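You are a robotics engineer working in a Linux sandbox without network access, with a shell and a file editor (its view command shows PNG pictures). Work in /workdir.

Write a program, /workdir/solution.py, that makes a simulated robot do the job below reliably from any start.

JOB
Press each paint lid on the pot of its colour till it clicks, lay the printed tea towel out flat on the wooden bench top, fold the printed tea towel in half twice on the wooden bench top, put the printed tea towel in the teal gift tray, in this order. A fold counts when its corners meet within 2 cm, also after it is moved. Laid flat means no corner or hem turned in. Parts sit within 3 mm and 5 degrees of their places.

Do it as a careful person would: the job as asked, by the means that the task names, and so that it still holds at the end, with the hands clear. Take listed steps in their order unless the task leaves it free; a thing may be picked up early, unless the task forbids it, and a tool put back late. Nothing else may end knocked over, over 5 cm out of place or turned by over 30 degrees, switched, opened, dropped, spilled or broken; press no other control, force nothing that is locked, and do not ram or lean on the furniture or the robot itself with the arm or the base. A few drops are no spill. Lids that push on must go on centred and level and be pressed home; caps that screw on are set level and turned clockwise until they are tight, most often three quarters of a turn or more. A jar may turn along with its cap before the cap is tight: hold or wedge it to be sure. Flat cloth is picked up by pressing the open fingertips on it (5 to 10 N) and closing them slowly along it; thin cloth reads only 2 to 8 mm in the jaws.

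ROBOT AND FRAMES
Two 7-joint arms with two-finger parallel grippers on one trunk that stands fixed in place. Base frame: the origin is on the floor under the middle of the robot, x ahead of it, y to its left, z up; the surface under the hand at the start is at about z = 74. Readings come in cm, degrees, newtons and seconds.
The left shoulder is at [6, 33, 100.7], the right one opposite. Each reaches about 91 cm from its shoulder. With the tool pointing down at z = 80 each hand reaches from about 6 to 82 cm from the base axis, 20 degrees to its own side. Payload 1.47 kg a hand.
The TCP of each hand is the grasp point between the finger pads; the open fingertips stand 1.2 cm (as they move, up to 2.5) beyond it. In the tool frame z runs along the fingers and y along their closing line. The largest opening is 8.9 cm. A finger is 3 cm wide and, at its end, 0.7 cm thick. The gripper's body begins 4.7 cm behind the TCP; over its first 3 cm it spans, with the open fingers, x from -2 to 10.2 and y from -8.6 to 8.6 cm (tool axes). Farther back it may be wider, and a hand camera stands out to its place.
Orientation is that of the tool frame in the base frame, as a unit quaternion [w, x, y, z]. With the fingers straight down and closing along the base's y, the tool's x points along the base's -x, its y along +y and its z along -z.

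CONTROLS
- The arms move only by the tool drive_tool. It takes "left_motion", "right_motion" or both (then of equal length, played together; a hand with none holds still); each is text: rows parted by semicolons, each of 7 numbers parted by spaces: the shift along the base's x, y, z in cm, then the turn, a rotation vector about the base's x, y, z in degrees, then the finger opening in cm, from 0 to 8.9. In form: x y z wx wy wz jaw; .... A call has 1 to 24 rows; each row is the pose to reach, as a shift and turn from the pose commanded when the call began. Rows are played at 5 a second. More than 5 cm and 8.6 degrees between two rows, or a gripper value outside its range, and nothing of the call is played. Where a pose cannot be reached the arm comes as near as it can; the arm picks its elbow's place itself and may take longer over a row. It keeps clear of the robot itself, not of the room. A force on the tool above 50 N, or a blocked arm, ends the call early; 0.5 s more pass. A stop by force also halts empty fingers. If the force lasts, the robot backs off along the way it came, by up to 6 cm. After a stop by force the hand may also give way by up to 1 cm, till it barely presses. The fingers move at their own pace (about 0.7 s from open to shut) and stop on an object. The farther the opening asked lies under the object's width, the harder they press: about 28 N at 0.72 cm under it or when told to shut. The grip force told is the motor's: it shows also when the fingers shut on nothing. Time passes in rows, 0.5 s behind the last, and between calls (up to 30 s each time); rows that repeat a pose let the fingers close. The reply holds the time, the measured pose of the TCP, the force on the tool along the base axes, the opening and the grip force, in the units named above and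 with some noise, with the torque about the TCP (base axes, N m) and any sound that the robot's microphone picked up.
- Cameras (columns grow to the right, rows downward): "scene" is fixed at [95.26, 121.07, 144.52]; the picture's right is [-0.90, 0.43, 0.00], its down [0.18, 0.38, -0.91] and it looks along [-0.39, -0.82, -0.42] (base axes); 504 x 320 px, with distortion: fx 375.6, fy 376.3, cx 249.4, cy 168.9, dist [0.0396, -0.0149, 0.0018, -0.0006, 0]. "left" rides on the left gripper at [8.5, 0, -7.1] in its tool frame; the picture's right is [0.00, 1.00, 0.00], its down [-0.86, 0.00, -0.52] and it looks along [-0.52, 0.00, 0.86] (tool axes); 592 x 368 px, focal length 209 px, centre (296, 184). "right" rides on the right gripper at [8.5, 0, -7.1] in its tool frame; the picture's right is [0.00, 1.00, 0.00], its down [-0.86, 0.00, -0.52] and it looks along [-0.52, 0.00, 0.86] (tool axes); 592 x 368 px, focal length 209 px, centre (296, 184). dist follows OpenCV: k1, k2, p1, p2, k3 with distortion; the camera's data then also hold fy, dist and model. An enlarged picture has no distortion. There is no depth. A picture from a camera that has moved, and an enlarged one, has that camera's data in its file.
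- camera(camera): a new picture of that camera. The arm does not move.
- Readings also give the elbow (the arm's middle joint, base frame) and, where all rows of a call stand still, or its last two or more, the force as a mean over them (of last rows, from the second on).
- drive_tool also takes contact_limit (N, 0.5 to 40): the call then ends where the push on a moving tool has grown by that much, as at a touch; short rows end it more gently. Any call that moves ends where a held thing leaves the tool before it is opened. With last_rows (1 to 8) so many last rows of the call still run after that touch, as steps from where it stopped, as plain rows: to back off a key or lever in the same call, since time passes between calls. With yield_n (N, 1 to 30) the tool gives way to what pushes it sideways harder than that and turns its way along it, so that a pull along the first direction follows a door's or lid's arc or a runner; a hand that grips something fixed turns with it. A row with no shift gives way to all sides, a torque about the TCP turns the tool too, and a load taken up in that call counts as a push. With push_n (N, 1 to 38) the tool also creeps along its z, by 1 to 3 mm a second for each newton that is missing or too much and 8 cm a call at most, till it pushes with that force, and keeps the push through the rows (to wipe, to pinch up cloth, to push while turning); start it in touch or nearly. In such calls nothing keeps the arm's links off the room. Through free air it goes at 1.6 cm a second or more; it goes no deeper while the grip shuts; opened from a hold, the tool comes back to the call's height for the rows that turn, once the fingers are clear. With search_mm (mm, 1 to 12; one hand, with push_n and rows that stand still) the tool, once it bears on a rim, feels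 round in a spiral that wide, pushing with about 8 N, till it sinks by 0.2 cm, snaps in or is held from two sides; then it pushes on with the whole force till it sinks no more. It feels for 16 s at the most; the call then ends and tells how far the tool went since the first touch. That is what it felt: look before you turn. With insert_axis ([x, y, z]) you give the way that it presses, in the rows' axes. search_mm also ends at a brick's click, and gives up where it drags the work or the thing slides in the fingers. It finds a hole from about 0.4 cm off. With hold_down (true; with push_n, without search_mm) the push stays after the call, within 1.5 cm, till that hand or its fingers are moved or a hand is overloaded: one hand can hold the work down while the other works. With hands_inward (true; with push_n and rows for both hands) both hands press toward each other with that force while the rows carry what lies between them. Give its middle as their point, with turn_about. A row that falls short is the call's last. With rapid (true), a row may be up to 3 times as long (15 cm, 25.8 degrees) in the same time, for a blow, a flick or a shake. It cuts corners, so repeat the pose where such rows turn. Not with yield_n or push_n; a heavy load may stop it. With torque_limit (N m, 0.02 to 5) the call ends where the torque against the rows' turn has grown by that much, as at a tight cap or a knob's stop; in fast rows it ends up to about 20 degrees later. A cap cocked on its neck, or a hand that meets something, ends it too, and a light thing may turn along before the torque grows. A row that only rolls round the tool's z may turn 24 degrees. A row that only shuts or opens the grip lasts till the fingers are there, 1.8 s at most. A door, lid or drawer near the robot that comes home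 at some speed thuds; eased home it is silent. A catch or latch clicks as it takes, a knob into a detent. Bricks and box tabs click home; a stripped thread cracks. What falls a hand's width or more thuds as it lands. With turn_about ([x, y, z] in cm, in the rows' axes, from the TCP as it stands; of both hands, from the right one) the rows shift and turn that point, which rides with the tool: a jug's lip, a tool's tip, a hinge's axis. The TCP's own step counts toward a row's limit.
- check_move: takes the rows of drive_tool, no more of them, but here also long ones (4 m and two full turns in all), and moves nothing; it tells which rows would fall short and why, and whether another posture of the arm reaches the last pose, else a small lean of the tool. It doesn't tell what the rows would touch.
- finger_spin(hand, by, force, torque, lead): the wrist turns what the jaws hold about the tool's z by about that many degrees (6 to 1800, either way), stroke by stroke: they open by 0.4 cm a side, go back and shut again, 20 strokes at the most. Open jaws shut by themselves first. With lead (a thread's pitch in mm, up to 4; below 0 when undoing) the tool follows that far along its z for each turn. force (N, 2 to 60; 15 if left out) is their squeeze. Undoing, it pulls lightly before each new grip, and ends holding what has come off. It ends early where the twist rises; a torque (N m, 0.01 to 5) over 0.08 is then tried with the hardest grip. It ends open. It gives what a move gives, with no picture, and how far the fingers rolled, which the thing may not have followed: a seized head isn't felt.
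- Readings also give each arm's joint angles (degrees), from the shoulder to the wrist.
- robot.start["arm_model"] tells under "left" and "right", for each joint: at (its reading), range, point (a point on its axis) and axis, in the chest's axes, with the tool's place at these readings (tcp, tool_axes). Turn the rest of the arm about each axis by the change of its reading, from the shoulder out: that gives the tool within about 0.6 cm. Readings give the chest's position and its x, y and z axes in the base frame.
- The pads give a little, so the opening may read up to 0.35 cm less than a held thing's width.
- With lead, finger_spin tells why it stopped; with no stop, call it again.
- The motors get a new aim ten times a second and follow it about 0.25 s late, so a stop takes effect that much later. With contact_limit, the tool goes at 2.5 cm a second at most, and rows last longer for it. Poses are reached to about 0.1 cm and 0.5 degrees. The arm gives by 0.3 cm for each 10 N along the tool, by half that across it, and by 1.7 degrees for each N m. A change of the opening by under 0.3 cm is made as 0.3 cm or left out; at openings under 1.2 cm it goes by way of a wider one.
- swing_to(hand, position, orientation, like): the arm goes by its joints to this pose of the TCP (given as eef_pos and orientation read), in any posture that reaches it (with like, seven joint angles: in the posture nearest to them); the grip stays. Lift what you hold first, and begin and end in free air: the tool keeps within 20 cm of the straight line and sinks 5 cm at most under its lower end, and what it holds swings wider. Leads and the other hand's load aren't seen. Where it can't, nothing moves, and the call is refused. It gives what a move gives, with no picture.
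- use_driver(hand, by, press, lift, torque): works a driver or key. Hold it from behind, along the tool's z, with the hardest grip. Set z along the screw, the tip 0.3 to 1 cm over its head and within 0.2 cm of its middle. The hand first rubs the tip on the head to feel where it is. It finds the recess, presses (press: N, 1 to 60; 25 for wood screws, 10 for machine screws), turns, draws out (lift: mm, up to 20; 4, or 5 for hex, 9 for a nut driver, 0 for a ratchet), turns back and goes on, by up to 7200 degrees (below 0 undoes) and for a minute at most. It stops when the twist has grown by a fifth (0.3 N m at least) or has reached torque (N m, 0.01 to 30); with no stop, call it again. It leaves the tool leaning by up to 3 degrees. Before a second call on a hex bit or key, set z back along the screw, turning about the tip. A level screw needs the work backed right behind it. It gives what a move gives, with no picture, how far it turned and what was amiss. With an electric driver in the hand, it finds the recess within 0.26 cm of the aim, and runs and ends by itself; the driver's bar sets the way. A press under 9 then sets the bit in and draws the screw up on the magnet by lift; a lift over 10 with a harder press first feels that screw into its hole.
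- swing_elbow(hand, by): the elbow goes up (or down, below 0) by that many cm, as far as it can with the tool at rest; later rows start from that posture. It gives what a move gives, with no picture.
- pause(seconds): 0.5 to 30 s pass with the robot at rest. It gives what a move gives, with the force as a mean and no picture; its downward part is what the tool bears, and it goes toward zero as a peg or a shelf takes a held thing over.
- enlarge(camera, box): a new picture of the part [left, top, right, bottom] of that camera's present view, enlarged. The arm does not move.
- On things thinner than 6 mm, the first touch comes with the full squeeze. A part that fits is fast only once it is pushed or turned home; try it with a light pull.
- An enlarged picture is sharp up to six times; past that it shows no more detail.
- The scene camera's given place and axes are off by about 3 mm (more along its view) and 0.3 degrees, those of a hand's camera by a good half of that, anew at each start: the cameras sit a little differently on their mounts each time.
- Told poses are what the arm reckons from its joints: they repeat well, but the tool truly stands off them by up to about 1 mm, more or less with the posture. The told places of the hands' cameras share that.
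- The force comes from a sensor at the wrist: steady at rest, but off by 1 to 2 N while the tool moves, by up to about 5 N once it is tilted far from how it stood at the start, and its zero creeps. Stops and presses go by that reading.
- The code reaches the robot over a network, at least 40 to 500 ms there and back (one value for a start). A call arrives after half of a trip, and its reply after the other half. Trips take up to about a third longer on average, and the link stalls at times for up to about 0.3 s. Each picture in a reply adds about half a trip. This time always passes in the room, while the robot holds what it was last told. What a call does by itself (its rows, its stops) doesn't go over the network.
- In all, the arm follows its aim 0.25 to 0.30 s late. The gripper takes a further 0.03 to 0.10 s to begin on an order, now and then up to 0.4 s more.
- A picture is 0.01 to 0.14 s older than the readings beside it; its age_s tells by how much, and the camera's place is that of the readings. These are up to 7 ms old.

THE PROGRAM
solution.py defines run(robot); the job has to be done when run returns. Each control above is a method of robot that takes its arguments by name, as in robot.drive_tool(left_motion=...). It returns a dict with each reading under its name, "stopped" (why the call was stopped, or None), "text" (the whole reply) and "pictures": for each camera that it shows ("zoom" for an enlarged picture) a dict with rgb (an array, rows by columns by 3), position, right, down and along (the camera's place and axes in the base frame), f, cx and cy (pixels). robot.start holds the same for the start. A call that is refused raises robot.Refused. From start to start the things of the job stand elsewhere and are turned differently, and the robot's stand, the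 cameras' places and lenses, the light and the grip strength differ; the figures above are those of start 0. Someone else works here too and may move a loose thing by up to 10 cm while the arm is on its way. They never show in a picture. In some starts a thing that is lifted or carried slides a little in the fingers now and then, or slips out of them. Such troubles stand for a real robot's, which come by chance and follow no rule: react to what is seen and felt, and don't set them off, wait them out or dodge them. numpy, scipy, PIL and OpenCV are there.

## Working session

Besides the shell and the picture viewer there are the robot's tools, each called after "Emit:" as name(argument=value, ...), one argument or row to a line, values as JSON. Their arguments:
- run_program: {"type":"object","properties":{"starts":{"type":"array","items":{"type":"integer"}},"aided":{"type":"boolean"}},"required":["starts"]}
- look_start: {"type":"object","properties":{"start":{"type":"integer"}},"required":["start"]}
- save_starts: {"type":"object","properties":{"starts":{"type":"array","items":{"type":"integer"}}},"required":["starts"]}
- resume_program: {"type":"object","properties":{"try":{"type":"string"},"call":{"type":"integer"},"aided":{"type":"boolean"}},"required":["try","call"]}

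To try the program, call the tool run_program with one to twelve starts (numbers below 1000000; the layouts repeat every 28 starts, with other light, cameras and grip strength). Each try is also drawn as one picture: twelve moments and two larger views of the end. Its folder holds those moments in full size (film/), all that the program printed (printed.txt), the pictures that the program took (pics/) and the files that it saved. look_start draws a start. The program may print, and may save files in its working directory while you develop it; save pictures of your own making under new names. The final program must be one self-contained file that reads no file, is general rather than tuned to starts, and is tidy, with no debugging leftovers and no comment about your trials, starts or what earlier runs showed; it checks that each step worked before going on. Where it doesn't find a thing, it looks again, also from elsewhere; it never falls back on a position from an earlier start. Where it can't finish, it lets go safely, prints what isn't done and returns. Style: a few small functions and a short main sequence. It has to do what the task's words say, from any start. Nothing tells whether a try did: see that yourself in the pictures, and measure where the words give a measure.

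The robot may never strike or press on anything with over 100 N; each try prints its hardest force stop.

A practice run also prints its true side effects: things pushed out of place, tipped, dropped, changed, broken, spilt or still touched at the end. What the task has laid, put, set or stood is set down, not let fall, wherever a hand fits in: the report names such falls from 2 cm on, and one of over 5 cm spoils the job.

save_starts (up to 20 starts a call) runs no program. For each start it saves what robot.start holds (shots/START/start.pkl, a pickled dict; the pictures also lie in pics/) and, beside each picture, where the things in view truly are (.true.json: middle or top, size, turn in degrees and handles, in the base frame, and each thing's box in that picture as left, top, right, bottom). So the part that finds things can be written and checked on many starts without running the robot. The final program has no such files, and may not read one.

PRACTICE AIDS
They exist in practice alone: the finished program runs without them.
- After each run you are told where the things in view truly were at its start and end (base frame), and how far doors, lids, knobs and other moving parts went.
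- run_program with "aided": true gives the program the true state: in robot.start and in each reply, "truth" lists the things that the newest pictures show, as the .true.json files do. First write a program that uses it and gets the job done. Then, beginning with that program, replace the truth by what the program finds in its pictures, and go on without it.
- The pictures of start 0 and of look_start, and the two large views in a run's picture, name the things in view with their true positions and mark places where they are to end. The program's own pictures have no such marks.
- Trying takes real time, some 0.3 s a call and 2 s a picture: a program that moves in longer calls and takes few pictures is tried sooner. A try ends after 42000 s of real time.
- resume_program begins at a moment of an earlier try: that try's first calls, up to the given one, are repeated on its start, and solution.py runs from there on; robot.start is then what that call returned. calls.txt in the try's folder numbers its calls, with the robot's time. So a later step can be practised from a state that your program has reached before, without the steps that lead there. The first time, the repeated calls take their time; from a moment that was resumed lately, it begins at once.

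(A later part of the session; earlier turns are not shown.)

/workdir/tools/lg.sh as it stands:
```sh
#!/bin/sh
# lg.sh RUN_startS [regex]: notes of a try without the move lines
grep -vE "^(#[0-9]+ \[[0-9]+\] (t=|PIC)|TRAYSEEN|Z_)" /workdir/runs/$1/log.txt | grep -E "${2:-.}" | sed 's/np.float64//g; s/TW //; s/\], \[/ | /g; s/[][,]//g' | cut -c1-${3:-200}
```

```bash
cd /workdir; for s in 57 60 76 81 30 55; do echo == $s; tools/lg.sh 021_start$s "^(VARIANT|SETBACK|TAILS|LAID|SPINE |OPENEDGE|RIDGE|UP|FOLDED|END )" | sed 's/ xyz.*open/ o/; s/ xy [0-9][0-9]\.[0-9]//' | cut -c1-150; done
```

```text
== 57
VARIANT {'drop': 0.3 'lean': 30 'offset': 0 'ridge': 3.0 'release': 1.8}
TAILS 60.0 -11.5 59.1 6.6 59.3 -27.6 (51.5 -28.8 8.6) (51.5 5.8 7.0) (59.0 6.2 0.3) (59.0 -27.6 1.2) o 0.53 top 8.6
LAID 63.98 7.32 63.21 -28.19 (63.2 -27.7 0.6) (62.2 7.3 1.7) (64.0 6.5 0.3) (62.8 -28.3 0.8) o 0.51 top 1.9
SPINE 40.63 -9.97 -0.32 (63.2 -27.7 0.6) (62.2 7.3 1.7) (64.0 6.5 0.3) (62.8 -28.3 0.8) o 0.51 top 1.9
OPENEDGE 61.22 -10.56 -0.1 0.88 (60.3 -27.4 0.6) (59.0 7.2 1.7) (61.1 6.7 0.2) (59.8 -27.9 0.8) o 0.45 top 5.6
RIDGE 0.44 (63.0 -23.3 0.3) (61.3 4.2 1.7) (63.1 3.7 0.1) (61.8 -24.7 0.9) o 0.4 top 5.5
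UP (58.2 -9.0 3.9) (57.0 -7.1 3.0) (59.2 -9.2 3.3) (57.3 -10.0 2.5) xy 3.0 o 0.07 top 20.2
FOLDED (38.4 7.0 0.1) (37.0 5.1 2.2) (37.6 7.6 0.1) (36.7 5.7 0.1) xy 2.6 o 0.27 top 2.5
END (36.6 38.9 0.5) (36.7 37.1 2.1) (31.0 20.4 -0.3) (34.6 20.8 0.5) o 0.29 top 5.2
== 60
VARIANT {'drop': 1.2 'lean': 30 'offset': 0.3 'ridge': 3.0 'release': 1.8}
TAILS 55.2 -14.62 54.7 2.88 54.4 -31.02 (46.7 -32.3 7.0) (46.8 2.9 6.9) (54.8 2.9 0.6) (54.4 -31.3 0.1) o 0.53 top 8.2
LAID 54.58 3.14 55.68 -31.46 (55.7 -31.6 1.4) (54.2 3.4 2.5) (55.0 2.9 0.7) (54.5 -31.4 0.1) o 0.5 top 2.5
SPINE 31.96 -13.7 -0.68 (55.7 -31.6 1.4) (54.2 3.4 2.5) (55.0 2.9 0.7) (54.5 -31.4 0.1) o 0.5 top 2.5
OPENEDGE 51.8 -13.53 0.62 0.36 (53.1 -31.3 1.4) (50.7 3.1 2.4) (52.0 2.9 0.8) (52.0 -31.0 0.1) o 0.45 top 5.5
RIDGE 0.47 (55.7 -27.2 1.2) (52.8 -0.3 2.1) (53.7 -0.1 0.5) (54.2 -27.7 0.1) o 0.41 top 5.7
UP (50.6 -15.8 3.2) (48.3 -9.7 4.2) (48.8 -12.5 3.3) (49.0 -12.7 2.9) xy 6.5 o 0.07 top 20.2
FOLDED (33.1 5.8 0.1) (33.4 2.4 2.6) (33.0 2.9 1.1) (32.4 3.4 1.3) xy 3.4 o 0.26 top 3.0
END (33.2 38.1 0.5) (34.7 35.3 2.8) (34.2 35.4 1.2) (33.1 35.8 2.1) xy 3.2 o 0.26 top 3.6
== 76
VARIANT {'drop': 1.2 'lean': 30 'offset': 0 'ridge': 3.0 'release': 1.8}
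TAILS 55.0 -8.56 54.7 9.24 54.7 -25.46 (46.5 -25.6 7.0) (46.6 8.8 6.8) (54.6 9.2 0.7) (54.5 -25.4 0.7) o 0.53 top 8.4
LAID 54.9 9.54 55.26 -25.56 (55.1 -25.5 1.7) (53.1 9.1 2.0) (54.7 9.2 0.6) (54.5 -25.5 0.1) o 0.5 top 2.2
SPINE 32.38 -7.47 -0.7 (55.1 -25.5 1.7) (53.1 9.1 2.0) (54.7 9.2 0.6) (54.5 -25.5 0.1) o 0.5 top 2.2
OPENEDGE 52.27 -8.36 -0.29 0.36 (52.9 -25.3 1.6) (49.9 8.8 1.8) (51.5 9.2 0.6) (52.3 -25.2 0.2) o 0.45 top 5.7
RIDGE 0.45 (54.9 -22.2 1.5) (51.8 6.0 2.0) (52.3 8.0 0.6) (54.1 -22.5 0.2) o 0.42 top 5.8
UP (50.7 -11.0 3.2) (48.4 -7.0 2.9) (47.0 -7.3 0.1) (49.6 -10.0 2.5) xy 5.2 o 0.07 top 20.1
FOLDED (27.9 11.1 0.1) (27.4 8.4 2.0) (24.5 6.9 0.1) (27.2 9.6 0.4) xy 5.4 o 0.28 top 2.2
END (28.4 44.2 0.5) (28.3 41.1 2.4) (25.3 39.6 0.5) (28.1 42.7 0.9) xy 5.5 o 0.27 top 2.5
== 81
VARIANT {'drop': 0.3 'lean': 30 'offset': 0 'ridge': 3.0 'release': 1.8}
TAILS 59.2 -1.46 58.7 16.74 58.8 -17.86 (50.8 -18.5 7.9) (50.8 16.2 7.0) (58.7 16.6 0.1) (58.0 -17.4 1.3) o 0.53 top 8.4
LAID 58.89 16.95 60.2 -17.4 (60.1 -17.9 1.1) (58.4 17.0 1.9) (59.0 16.7 0.1) (58.9 -17.5 0.8) o 0.5 top 1.9
SPINE 36.53 -0.47 -0.38 (60.1 -17.9 1.1) (58.4 17.0 1.9) (59.0 16.7 0.1) (58.9 -17.5 0.8) o 0.5 top 1.9
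OPENEDGE 56.08 -0.67 -0.22 0.36 (57.6 -17.8 1.0) (54.8 16.8 1.9) (55.4 16.7 0.1) (56.5 -17.3 0.8) o 0.45 top 5.4
RIDGE 0.36 (59.8 -14.0 0.5) (56.4 14.2 1.9) (55.8 15.7 0.1) (57.7 -14.7 0.9) o 0.42 top 5.4
UP (55.0 -1.7 3.4) (53.2 1.3 2.5) (50.5 1.3 0.1) (52.6 -1.7 2.5) xy 5.4 o 0.06 top 20.0
FOLDED (37.2 18.2 0.2) (36.0 16.3 1.4) (33.8 13.5 0.1) (36.2 16.2 0.1) xy 5.8 o 0.29 top 2.1
END (38.7 51.8 1.5) (37.5 49.3 2.0) (35.3 47.1 0.5) (37.8 49.1 0.5) xy 5.8 o 0.28 top 3.0
== 30
VARIANT {'drop': 1.2 'lean': 0 'offset': 0 'ridge': 3.0 'release': 1.8}
TAILS 55.0 -17.57 55.0 -1.97 53.7 -35.57 (46.6 -35.0 8.3) (46.6 0.1 7.0) (55.1 -1.4 0.4) (53.3 -35.2 1.2) o 0.51 top 8.3
LAID 56.16 -1.43 55.92 -35.77 (56.0 -35.8 0.1) (55.9 -1.0 1.7) (55.2 -1.6 0.1) (53.6 -35.4 0.1) o 0.5 top 1.8
SPINE 32.87 -17.53 -0.65 (56.0 -35.8 0.1) (55.9 -1.0 1.7) (55.2 -1.6 0.1) (53.6 -35.4 0.1) o 0.5 top 1.8
OPENEDGE 52.29 -18.47 0.15 0.36 (53.8 -35.8 0.1) (52.6 -1.0 1.8) (52.5 -1.6 0.1) (51.3 -35.1 0.1) o 0.46 top 5.6
RIDGE 0.36 (55.8 -32.3 0.2) (53.9 -3.4 1.7) (52.7 -2.3 0.1) (53.1 -32.4 0.1) o 0.42 top 5.7
UP (51.3 -19.2 2.9) (49.3 -15.5 2.7) (46.8 -16.5 0.1) (48.2 -19.0 2.6) xy 5.2 o 0.07 top 20.0
FOLDED (27.7 -2.2 1.3) (26.6 -4.0 1.7) (24.0 -7.2 0.1) (27.0 -5.1 0.3) xy 6.2 o 0.28 top 2.5
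END (30.6 31.0 1.9) (29.3 28.4 2.0) (26.7 25.3 0.8) (30.0 28.2 0.7) xy 6.9 o 0.28 top 3.3
== 55
VARIANT {'drop': 1.2 'lean': 30 'offset': 0.3 'ridge': 3.0 'release': 1.8}
TAILS 60.0 -12.44 58.7 5.36 59.2 -29.64 (58.8 -29.4 1.7) (58.0 5.4 1.4) (51.5 4.8 6.9) (51.6 -28.5 7.7) o 0.51 top 8.7
LAID 59.28 5.5 60.05 -29.39 (60.2 -29.3 0.5) (58.8 5.5 0.7) (59.3 5.2 1.7) (59.5 -28.4 1.3) o 0.52 top 2.1
SPINE 36.86 -11.97 -0.48 (60.2 -29.3 0.5) (58.8 5.5 0.7) (59.3 5.2 1.7) (59.5 -28.4 1.3) o 0.52 top 2.1
OPENEDGE 57.83 -11.99 0.08 0.37 (57.5 -29.0 0.4) (56.0 5.1 0.7) (56.6 4.8 1.6) (56.9 -28.1 1.3) o 0.45 top 5.5
RIDGE 0.41 (59.6 -25.5 0.2) (57.7 2.5 0.6) (58.4 2.2 1.4) (59.1 -23.4 1.1) o 0.41 top 5.5
UP (53.5 -12.1 2.8) (52.8 -9.7 2.3) (53.7 -8.7 3.2) (52.9 -13.4 5.0) xy 4.8 o 0.08 top 20.1
FOLDED (37.1 5.2 0.1) (36.7 4.2 0.6) (37.3 5.2 1.4) (39.7 6.3 0.1) xy 3.7 o 0.26 top 3.4
END (38.6 39.8 0.5) (37.5 37.9 1.3) (38.1 38.5 1.9) (40.4 40.3 0.5) xy 3.8 o 0.26 top 4.3
```

```bash
cd /workdir; for s in 57 60 76 81 30 55 43 52 23; do tools/lg.sh 021_start$s "^(QUARTER|SPINEHELD)" | sed 's/(.*top/top/' | tr '\n' ' '; echo " <$s"; done; for s in 43 52 23 63 41 74; do echo == $s; tools/lg.sh 021_start$s "^(SETBACK|LAID|RIDGE|FOLDED|VIEW_flat|Trace|.*Error)" 300| sed 's/ xyz.*open/ o/; s/ xy [0-9][0-9]\.[0-9]//; /^VIEW_flat/s/(.*)//' | cut -c1-130; done; for s in 57 60 76 81 30 55; do tools/lg.sh 021_start$s "^VIEW_flat" 400 | awk '{printf "%s:%s/%s/%s ", $2,$3,$4,$(NF-2)}'; echo; done
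```

```text
QUARTER 50.6 -5.2 17.4 -0.0 SPINEHELD 0.92 1.12 top 4.9  <57
QUARTER 46.14 -8.16 16.98 -0.62 SPINEHELD 0.43 0.43 top 5.2  <60
QUARTER 39.6 -2.46 18.6 -0.0 SPINEHELD 1.37 0.39 top 5.6  <76
QUARTER 49.0 4.54 18.2 -0.0 SPINEHELD 0.48 0.76 top 5.8  <81
QUARTER 39.4 -15.83 18.0 -0.0 SPINEHELD 0.97 0.84 top 5.6  <30
QUARTER 50.56 -6.75 16.74 -0.63 SPINEHELD 0.44 0.96 top 5.2  <55
QUARTER 46.56 6.53 17.03 -8.13 SPINEHELD 0.28 1.04 top 4.5  <43
QUARTER 39.83 -4.78 17.53 -1.45 SPINEHELD 0.43 0.36 top 5.8  <52
QUARTER 49.63 3.95 16.62 -3.12 SPINEHELD 1.0 0.4 top 5.0  <23
== 43
VIEW_flat 0 False 0 0.22  xy 7.3 o 0.21 top 6.3
VIEW_flat 1 True 2 1.03  o 0.99 top 1.1
LAID 55.26 18.04 55.96 -16.37 (56.0 -16.0 0.2) (55.1 18.3 2.0) (54.3 18.8 0.1) (54.7 -15.8 0.3) o 0.5 top 2.0
RIDGE 0.92 (55.7 -12.3 0.1) (53.6 15.1 1.7) (52.7 16.3 0.1) (54.3 -12.5 0.3) o 0.42 top 5.4
RIDGE 0.8 (56.8 -9.6 0.2) (55.0 11.4 1.7) (54.4 12.9 0.1) (55.2 -10.6 0.4) o 0.37 top 6.4
FOLDED (34.2 21.1 0.7) (36.4 20.4 1.8) (34.4 19.0 0.6) (33.1 19.0 0.4) xy 3.6 o 0.26 top 2.9
== 52
VIEW_flat 0 False 0 0.36  xy 7.4 o 0.21 top 6.3
VIEW_flat 1 False 1 0.76  o 0.72 top 2.8
SETBACK the fingers did not get the corner 'flatten' 'take_ear'
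VIEW_flat 0 False 0 0.3   o 0.29 top 3.9
VIEW_flat 1 False 2 1.03  o 0.99 top 1.4
VIEW_flat 2 True 2 1.06  o 1.0 top 3.0
LAID 53.67 6.17 55.32 -29.05 (55.2 -28.7 1.5) (53.3 6.2 1.5) (50.6 5.1 2.0) (47.7 -28.8 1.8) o 0.47 top 2.0
RIDGE 0.52 (54.1 -26.3 1.4) (52.4 2.4 1.6) (48.0 1.0 1.2) (46.6 -25.3 1.5) o 0.38 top 5.8
FOLDED (25.3 7.4 0.1) (26.4 6.3 2.0) (27.7 4.1 2.9) (30.6 5.0 0.1) xy 5.8 o 0.25 top 3.6
== 23
VIEW_flat 0 False 0 0.23  xy 7.4 o 0.21 top 6.3
SETBACK the fingers did not get the corner 'flatten' 'take_ear'
VIEW_flat 0 False 0 0.46  o 0.45 top 3.5
VIEW_flat 1 False 2 0.99  o 0.95 top 2.4
VIEW_flat 2 True 2 1.05  o 1.0 top 1.6
LAID 58.02 13.6 58.79 -21.1 (57.5 13.3 2.5) (58.6 -21.4 0.8) (58.5 -20.7 0.4) (56.9 12.8 0.9) o 0.51 top 2.5
RIDGE 0.4 (57.5 9.4 2.6) (57.0 -18.6 0.6) (56.9 -18.2 0.4) (56.7 9.1 0.9) o 0.4 top 5.4
FOLDED (36.9 16.2 2.8) (36.2 16.2 0.3) (36.1 15.1 0.2) (36.9 15.0 1.1) xy 1.4 o 0.26 top 2.8
== 63
VIEW_flat 0 False 0 0.23   xy 7.5 o 0.21 top 6.3
VIEW_flat 1 False 1 0.88  o 0.84 top 2.4
VIEW_flat 2 False 2 0.81  o 0.77 top 2.7
SETBACK stopped in row 4 (right hand): the held thing left the tool; the commanded pose is now the measured one 'flatten' 'comb_ou
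VIEW_flat 0 False 0 0.41   o 0.35 top 6.4
SETBACK the fingers did not get the corner 'flatten' 'take_ear'
== 41
VIEW_flat 0 False 0 0.23   xy 7.3 o 0.21 top 6.3
VIEW_flat 1 False 0 0.8   o 0.75 top 3.7
VIEW_flat 2 False 0 0.84  o 0.85 top 2.0
VIEW_flat 3 False 0 0.85   o 0.81 top 2.3
Traceback (most recent call last):
TimeoutError: cap
== 74
VIEW_flat 0 False 0 0.33   xy 7.4 o 0.21 top 6.3
SETBACK the fingers did not get the corner 'flatten' 'take_ear'
VIEW_flat 0 False 0 0.37  o 0.38 top 4.4
SETBACK the fingers did not get the corner 'flatten' 'take_ear'
0:False/0/0.21 1:True/2/0.97 
0:False/0/0.21 1:True/2/0.99 
0:False/0/0.21 1:True/2/0.99 
0:False/0/0.21 1:True/2/1.0 
0:False/0/0.21 1:True/2/0.97 
0:False/0/0.21 1:False/0/0.69 2:False/2/0.81 3:True/2/0.97 
```

```bash
cd /workdir; ls; ls src tools; wc -l src/*.py; cat tools/mk.sh
```

```text
pics
runs
shots
solution.py
src
src_012
src_013
src_019
src_021
start0
tmp
tools
src:
base.py
cloth.py
clothsee.py
dev.py
devcloth.py
dry.py
e1.py
e10.py
e11.py
e12.py
e13.py
e14.py
e15.py
e16.py
e2.py
e3.py
e4.py
e5.py
e6.py
e7.py
e8.py
e9.py
geom.py
lids.py
lidsee.py

tools:
common.py
cs.py
fake.py
fs.py
ik.py
im.py
lg.sh
lidsum.py
mk.sh
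mont.py
mv.py
pv.py
seq.py
stage.py
summ.py
   167 src/base.py
   459 src/cloth.py
   128 src/clothsee.py
    61 src/dev.py
    26 src/devcloth.py
    79 src/dry.py
    17 src/e1.py
    57 src/e10.py
   115 src/e11.py
   114 src/e12.py
   119 src/e13.py
   152 src/e14.py
   121 src/e15.py
    10 src/e16.py
    18 src/e2.py
   132 src/e3.py
   167 src/e4.py
   107 src/e5.py
    22 src/e6.py
    26 src/e7.py
   289 src/e8.py
    35 src/e9.py
    58 src/geom.py
   163 src/lids.py
    92 src/lidsee.py
  2734 total
#!/bin/sh
cd /workdir/src && cat base.py geom.py dev.py lidsee.py lids.py clothsee.py devcloth.py cloth.py $1.py > ../solution.py
```

```bash
cd /workdir; cat src/base.py src/geom.py src/dev.py src/devcloth.py
```

```text
import collections
import contextlib
import itertools

import cv2
import numpy as np
from scipy import ndimage as ndi
from scipy.spatial.transform import Rotation as Rot

HANDS = ("left", "right")
OTHER = {"left": "right", "right": "left"}
SIDE = {"left": 1.0, "right": -1.0}
SHOULDER = {"left": np.array([6.0, 33.0, 100.7]), "right": np.array([6.0, -33.0, 100.7])}
OPEN = 8.9
TOP = 74.0
TIP = 2.45
DOWN = Rot.from_matrix(np.diag([-1.0, 1.0, -1.0]))


def vec(*a):
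    return np.array(a, float)


def norm(v):
    return np.linalg.norm(v, axis=-1)


def unit(v):
    return v / max(norm(v), 1e-9)


def heading(v):
    return np.degrees(np.arctan2(v[1], v[0]))


def toward(angle):
    return vec(np.cos(np.radians(angle)), np.sin(np.radians(angle)))


def nearest_turn(angle, near, period=360):
    return near + (angle - near + period / 2) % period - period / 2


def tip_length(jaw):
    """How far the fingertips stand beyond the TCP at this opening."""
    return np.sqrt(5.5 ** 2 - (jaw / 2 - 0.9) ** 2) - 3.0


def pose(xy, z, yaw=180.0, lean=(0.0, 0.0)):
    """Fingertip place, turn about the tool and the lean of the fingers (degrees toward base x and y)."""
    return vec(xy[0], xy[1], z, yaw, lean[0], lean[1])


def rotation(p):
    return Rot.from_rotvec([p[5], -p[4], 0], degrees=True) * Rot.from_euler("z", p[3], degrees=True) * DOWN


def pointing(p):
    tilt = np.radians(norm(p[4:]))
    return vec(*(unit(p[4:]) * np.sin(tilt)), -np.cos(tilt))


def advance(p, distance):
    return p + vec(*(distance * pointing(p)), 0, 0, 0)


def tcp(p):
    return advance(p, -TIP)[:3]


def stretch(hand, p):
    """Distance from shoulder to wrist; the straight arm spans 64.9 cm."""
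    z = pointing(p)
    v = p[:3] - (24.7 + TIP) * z - SHOULDER[hand]
    return np.hypot(v @ z, norm(v - (v @ z) * z) - 7.6)


def reachable(hand, p, limit=62.5):
    """The pose, leaning toward or away from the shoulder as far as it takes to reach it."""
    p = p.copy()
    out = p[:2] - SHOULDER[hand][:2]
    p[4:] -= unit(out) * max(0, 19 - norm(out) - 0.5 * (p[2] - TOP)) / 0.3
    for _ in range(40):
        if stretch(hand, p) > limit:
            p[4:] += 2 * unit(out)
    return p


class Setback(Exception):
    """A step did not work; the scene has to be looked at again."""


class Bot:
    def __init__(self, robot):
        self.robot = robot
        self.state = robot.start
        self.jaw = {h: min(OPEN, robot.start[h + "_width"]) if robot.start[h + "_finger_force"] < 3 else 0.0 for h in HANDS}

    def pose(self, h):
        w, x, y, z = self.state[h + "_orientation"]
        turn = Rot.from_quat([x, y, z, w])
        z = turn.apply([0, 0, 1])
        lean = unit(z[:2]) * np.degrees(np.arccos(np.clip(-z[2], -1, 1)))
        ahead = (Rot.from_rotvec([lean[1], -lean[0], 0], degrees=True).inv() * turn).apply([-1, 0, 0])
        tip = vec(*self.state[h + "_eef_pos"]) + TIP * z
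        wound = 180 + SIDE[h] * self.state[h + "_joint angles"][6] + heading(tip - SHOULDER[h])
        return pose(tip, tip[2], nearest_turn(heading(ahead), wound), lean)

    def force(self, h):
        return vec(*self.state[h + "_wrist_force"])

    def width(self, h):
        return self.state[h + "_width"]

    def heard(self, *sounds):
        return any(s in line for line in self.state["text"].splitlines() if line.startswith("heard") for s in sounds)

    def play(self, rows, **options):
        text = {h + "_motion": "; ".join(" ".join("%.3f" % v for v in r) for r in rs) for h, rs in rows.items()}
        self.state = self.robot.drive_tool(**text, **options)
        self.jaw.update({h: rs[-1][6] for h, rs in rows.items()})
        return self.state

    def follow(self, paths, jaw=None, step=4.5, turn=8.0, **options):
        """Move the hands together through their lists of poses."""
        dense = {h: [self.pose(h)] for h in paths}
        count = 0
        for goals in zip(*paths.values()):
            legs = {h: (dense[h][-1], g) for h, g in zip(paths, goals)}
            n = int(max(max(norm(b[:3] - a[:3]) / step, norm(tcp(b) - tcp(a)) / 4.7, norm(b[3:] - a[3:]) / turn) for a, b in legs.values())) + 1
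            while max((rotation(a + (b - a) * (i + 1) / n) * rotation(a + (b - a) * i / n).inv()).magnitude() for a, b in legs.values() for i in (0, n - 1)) > np.radians(turn + 0.4):
                n += 1
            for h, (a, b) in legs.items():
                dense[h] += [a + (b - a) * i / n for i in range(1, n + 1)]
            count += n
        jaws = jaw if isinstance(jaw, dict) else dict.fromkeys(paths, jaw)
        for first in range(0, count, 24):
            rows = {}
            for h, ps in dense.items():
                j = self.jaw[h] if jaws.get(h) is None else jaws[h]
                rows[h] = [[*(tcp(p) - tcp(ps[first])), *(rotation(p) * rotation(ps[first]).inv()).as_rotvec(degrees=True), j] for p in ps[first + 1:first + 25]]
            if self.play(rows, **options)["stopped"]:
                break
        return self.state

    def go(self, h, *poses, **kw):
        return self.follow({h: poses}, **kw)

    def settle(self, h, goal):
        for _ in range(4):
            if norm(self.pose(h)[:2] - goal[:2]) > 0.04:
                self.go(h, goal)

    def shift(self, h, by, **kw):
        return self.go(h, self.pose(h) + vec(*by, 0, 0, 0), **kw)

    def fingers(self, hands, *jaws, **options):
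        return self.play({h: [[0, 0, 0, 0, 0, 0, j] for j in jaws] for h in hands}, **options)

    def raise_elbow(self, h):
        with contextlib.suppress(self.robot.Refused):
            self.state = self.robot.swing_elbow(hand=h, by=10)

    def look(self, cam, box=None):
        if box is None:
            return self.robot.camera(camera=cam)["pictures"][cam]
        return self.robot.enlarge(camera=cam, box=[int(round(b)) for b in box])["pictures"]["zoom"]


def project(pic, points):
    d = np.asarray(points, float) - pic["position"]
    depth = np.maximum(d @ pic["along"], 1e-3)
    return np.stack([pic["cx"] + pic["f"] * (d @ pic["right"]) / depth,
                     pic["cy"] + pic["f"] * (d @ pic["down"]) / depth], -1) - 0.5


def locate(pic, pixels, z):
    """Where the rays of these pixels meet the level plane at height z."""
    px = np.asarray(pixels, float) + 0.5
    ray = (pic["along"] + (px[..., :1] - pic["cx"]) / pic["f"] * pic["right"]
           + (px[..., 1:] - pic["cy"]) / pic["f"] * pic["down"])
    return pic["position"] + ray * (z - pic["position"][2]) / np.minimum(ray[..., 2:], -1e-3)


def sample(image, pixels):
    px = np.float32(pixels)
    return cv2.remap(image, px[..., 0], px[..., 1], cv2.INTER_LINEAR)


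def lab(rgb):
    return cv2.cvtColor(np.float32(rgb) / 255, cv2.COLOR_RGB2Lab)


class Plan:
    """A picture redrawn as seen from above on the level z; rows run along x, columns along y."""

    def __init__(self, pic, z, low, high, cell):
        self.low, self.cell = np.asarray(low, float), cell
        x, y = np.meshgrid(*(np.arange(a, b, cell) for a, b in zip(low, high)), indexing="ij")
        self.xy = np.dstack([x, y])
        px = project(pic, np.dstack([x, y, np.full(x.shape, z)]))
        self.rgb = sample(np.float32(pic["rgb"]), px)
        self.seen = sample(np.ones(pic["rgb"].shape[:2], np.float32), px) > 0.99

    def around(self, image, radius):
        """The image's values at this distance from each cell, in 16 directions."""
        shifts = [toward(a) * radius / self.cell for a in np.arange(16) * 22.5]
        return np.array([cv2.warpAffine(image, np.float32([[1, 0, -v], [0, 1, -u]]), image.shape[1::-1]) for u, v in shifts])

    def peaks(self, score, least, apart):
        """Cells where the score peaks, the best one last."""
        top = (score == ndi.maximum_filter(score, int(2 * apart / self.cell))) & (score > least)
        return sorted(zip(*np.nonzero(top)), key=lambda i: score[i])


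def maximise(score, guess, spread, rounds=12, count=300):
    """Cross-entropy search; score rates a whole array of candidates at once."""
    random = np.random.default_rng(0)
    best, cover = np.asarray(guess, float), np.diag(np.square(spread, dtype=float))
    for _ in range(rounds):
        tries = np.vstack([best, random.multivariate_normal(best, cover, count)])
        elite = tries[np.argsort(-score(tries))[:count // 8]]
        cover = 0.3 * cover + 0.7 * np.cov(elite.T)
        best = elite[0]
    return best


import os as _os, time as _time, json as _json, traceback as _tb
try:
    START = int(_os.getcwd().split("start")[-1].split("_")[0])
except ValueError:
    START = -1
TRUTH = {}
CAP = [4500]


def log(*a):
    a = [np.round(x, 2).tolist() if isinstance(x, (np.ndarray, float, np.floating)) else x for x in a]
    if START < 0:
        print(*a)
        return
    with open("log.txt", "a") as f:
        print(*a, file=f)


class Spy:
    """Logs every call."""
    def __init__(self, robot):
        self._r = robot
        self.start = robot.start
        self.n = 0
        self.k = 0
        self.t0 = _time.time()
        TRUTH.update({t["name"]: t for t in robot.start.get("truth", [])})
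        self.Refused = robot.Refused

    def __getattr__(self, name):
        f = getattr(self._r, name)

        def call(**kw):
            if _time.time() - self.t0 > CAP[0]:
                raise TimeoutError("cap")
            try:
                rep = f(**kw)
            except Exception as e:
                log("EXC", name, kw, repr(e))
                raise
            self.n += 1
            TRUTH.update({t["name"]: t for t in rep.get("truth", [])})
            head = "#%d [%.0f]" % (self.n, _time.time() - self.t0)
            if name in ("camera", "enlarge"):
                tw = {t["name"]: t for t in rep.get("truth", [])}.get("printed tea towel", {})
                log(head, "PIC", self.k, *kw.values(), tw.get("own_corners", ""), tw.get("lies_open", ""), tw.get("top_z", ""))
                if "truth" in rep:
                    _json.dump(rep["truth"], open("truth%03d.json" % self.k, "w"))
                self.k += 1
            elif "time_s" in rep:
                b = Bot.__new__(Bot); b.state = rep
                hs = [h for h in HANDS if h + "_motion" in kw or kw.get("hand") == h]
                known = ("eef_pos", "orientation", "wrist_force", "ft_torque", "width", "finger_force", "joint angles", "elbow", "mean force", "joints allow")
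                extra = [l for l in rep["text"].split("\n") if not l.startswith(("chest", "time_s", "stopped")) and not any(k in l.split(":")[0] for k in known)]
                log(head, "t=%.1f" % rep["time_s"], "" if name == "drive_tool" else name,
                    *["%s n=%d %s F%s w%.2f j7=%d |" % (h[0], kw.get(h + "_motion", "").count(";") + 1, np.round(b.pose(h), 2).tolist(), b.force(h).tolist(), b.width(h), rep[h + "_joint angles"][6]) for h in hs],
                    {k: v for k, v in kw.items() if "motion" not in k} or "", (rep["stopped"] or "")[:160], extra or "")
            return rep
        return call


V = {"drop": 0.0, "lean": 0.0, "offset": -0.3, "ridge": 3.0, "release": 1.8}


def TW():
    t = TRUTH.get("printed tea towel", {})
    if "own_corners" not in t:
        return ""
    c = np.array(t["own_corners"])
    return "TW " + " ".join("(%.1f %.1f %.1f)" % (p[0], p[1], p[2] - 74) for p in c) + " xy %.1f xyz %.1f open %s top %.1f" % (
        norm((c[:, None] - c)[..., :2]).max(), norm(c[:, None] - c).max(), t.get("lies_open"), t["top_z"] - 74)


def DIST(p):
    return norm(np.array(TRUTH.get("printed tea towel", {}).get("own_corners", [[0, 0, 0]])) - p[:3]).round(1)


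def zoom(bot, hands, tag):
    for h in hands:
        bot.look(h, (166, 130, 426, 292))
    log("Z_" + tag, *[bot.width(h) for h in hands])


def GOOD_ENOUGH(turn):
    return turn >= 3 and TRUTH.get("printed tea towel", {}).get("lies_open", 0) >= 0.93
```

```bash
cd /workdir; cat src/clothsee.py
```

```text
LONG, SHORT = 48.0, 35.0
STARS = np.array([(2.67 + 10.67 * i, 3.5 + 7 * j) for i in range(2) for j in range(2)])
HEARTS = np.array([(8, 7), (8, 14), (18.67, 7)])
TRAY_SIZE, TRAY_HEIGHT = vec(22.5, 30), 3.5
BENCH_AREA = (10, -70), (105, 75)
Corner = collections.namedtuple("Corner", "xy long short flaw")


def largest(mask, weight=None):
    """The connected part of the mask that holds the most weight."""
    parts, count = ndi.label(mask)
    totals = ndi.sum(mask if weight is None else weight, parts, range(1, count + 1))
    return parts == 1 + np.argmax(totals) if count and max(totals) > 0 else mask & False


def flooded(rgb, inside, outside):
    """The inside, grown up to the sharpest edges that part it from the outside."""
    return cv2.watershed(np.uint8(rgb), np.int32(np.where(inside, 2, outside))) == 2


def shades(rgb):
    return np.moveaxis(np.log(cv2.GaussianBlur(np.float32(rgb), (0, 0), 0.8) + 5), -1, 0)


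def wood_colour(pic):
    """Warmth (red over blue) and blue of the bench top, which is the warmest large thing in the picture."""
    r, g, b = shades(pic["rgb"])
    brown = (r > 4.3) & (abs(r - b - 0.42) < 0.22) & (abs(r - g - 0.24) < 0.12)
    if not brown.any():
        raise Setback("the bench is not to be seen")
    wood = brown & (r - b > np.percentile((r - b)[brown], 90) - 0.12)
    return np.median((r - b)[wood]), np.median(b[wood])


class Scene(Plan):
    """Wood, tray and towel as one picture shows them on the level z."""

    def __init__(self, pic, z=TOP, area=BENCH_AREA, cell=0.2):
        super().__init__(pic, z, *area, cell)
        r, g, b = shades(self.rgb)
        warmth, blue = wood_colour(pic)
        self.clear = self.seen & (np.maximum(r, b) > 4.3)
        self.wood = self.clear & (r - b > warmth - 0.15) & (r - g < 0.45)
        self.teal = self.seen & (g - r > 0.35) & (b - g < 0.3)
        stars = self.clear & (b - g > 0.2) & (b - r > 0.3) & (g - r < 1.3 * (b - g))
        hearts = self.clear & (r - g > 0.4) & (r - g > 2.8 * (g - b))
        blue = np.median(b[self.wood]) if self.wood.mean() > 0.1 else blue
        paleness = np.where(self.clear & (r - b < warmth - 0.1) & (g - r < 0.2), (warmth - r + b).clip(max=0.4) + b - blue, 0)
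        pale, marks = paleness > 0.8, stars | hearts
        sure = ndi.binary_closing(pale | marks, iterations=2)
        cloth = ndi.binary_opening(sure | flooded(self.rgb, sure, paleness < 0.25) & (paleness > 0.45), iterations=2)
        self.cloth = ndi.binary_fill_holes(largest(cloth, pale & ndi.maximum_filter(marks, int(5 / cell))))
        self.stars, self.hearts = self.middles(self.clear & (b - g > 0.12) & (b - r > 0.18)), self.middles(hearts)

    def middles(self, marks):
        _, _, stats, middles = cv2.connectedComponentsWithStats(np.uint8(marks & self.cloth))
        return self.low + self.cell * middles[1:, ::-1][stats[1:, -1] * self.cell ** 2 > 1.3]

    def area(self):
        return self.cloth.sum() * self.cell ** 2

    def points(self):
        if self.area() < 4:
            raise Setback("the towel is not to be seen")
        return self.xy[self.cloth]

    def farthest(self, direction):
        return self.points()[np.argmax(self.points() @ direction)]

    def axis(self, near):
        """The way of the outline's sides that is nearest to this one."""
        return toward(nearest_turn(cv2.minAreaRect(np.float32(self.points()))[2], heading(near), 90))

    def at(self, mask, xy):
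        return ndi.map_coordinates(mask, ((np.atleast_2d(xy) - self.low) / self.cell).T, order=0)

    def middle_of(self, out):
        """The middle of the side that faces this way."""
        depth, place = np.array([out, right_of(out)]) @ self.points().T
        middle = np.percentile(place[abs(depth.max() - depth - 6) < 2], (1, 99)).mean()
        return right_of(out) * middle + out * np.percentile(depth[abs(abs(place - middle) - 3.5) < 0.7], 99)

    def corner(self, u, v, near=None):
        """The corner of the outline between the sides that face u and v."""
        points = self.points()
        points = points[norm(points - (self.farthest(u + v) if near is None else near)) < 3.5]
        return u * np.percentile(points @ u, 98) + v * np.percentile(points @ v, 98)

    def frames(self):
        """For each star, taken as a corner star, the corner that the print implies and the ways of its long and short edge."""
        for star, heart, turn in itertools.product(self.stars, self.hearts, (1, -1)):
            if 5.2 < norm(heart - star) < 7.4:
                angle = heading(heart - star) - turn * heading(HEARTS[0] - STARS[0])
                axes = np.array([toward(angle), toward(angle + 90 * turn)])
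                pairs = [(due, min(seen - star, key=lambda mark: norm(mark - due)))
                         for marks, seen in ((STARS[1:], self.stars), (HEARTS, self.hearts)) for due in (marks - STARS[0]) @ axes]
                angle += np.mean([nearest_turn(heading(mark) - heading(due), 0) for due, mark in pairs if norm(mark - due) < 1.7])
                axes = np.array([toward(angle), toward(angle + 90 * turn)])
                yield star - STARS[0] @ axes, axes

    def flaw(self, xy, axes):
        """How much the outline differs from a square corner here; the tip weighs most."""
        spots = np.mgrid[-3:5:0.25, -3:5:0.25].reshape(2, -1).T
        depth, places = spots.min(1), xy + spots @ axes
        wrong = np.where(depth > 0, ~self.at(self.cloth, places), self.at(self.cloth | ~self.seen, places))
        return np.sum(wrong * (abs(depth) > 0.6) / (1 + norm(spots) / 2)) / 16

    def corners(self, limit=0.25):
        """The towel's own corners that lie open on the bench."""
        found = []
        for c in sorted((Corner(xy, *axes, self.flaw(xy, axes)) for xy, axes in self.frames()), key=lambda c: c.flaw):
            if c.flaw < limit and all(norm(c.xy - f.xy) > 6 for f in found):
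                found.append(c._replace(xy=self.corner(-c.long, -c.short, c.xy)))
        return found

    def tips(self):
        """The four ends of the outline's diagonals, in order round it."""
        return np.array([self.farthest(toward(heading(self.axis((1, 0))) + a)) for a in (45, 135, 225, 315)])

    def lies_flat(self):
        """Whether the whole print shows, with full sides and a margin beyond each corner star."""
        if len(self.stars) < 25 or self.area() < LONG * SHORT:
            return False
        sides = list(zip(self.tips(), np.roll(self.tips(), -1, 0), (LONG, SHORT, LONG, SHORT)))
        gaps = ndi.distance_transform_edt(~self.cloth) * self.cell
        return all(norm(a - b) > full - 2 and self.at(gaps, np.linspace(a, b)).max() < 1.6 and norm(self.stars - a).min() > 2.8 for a, b, full in sides)
```

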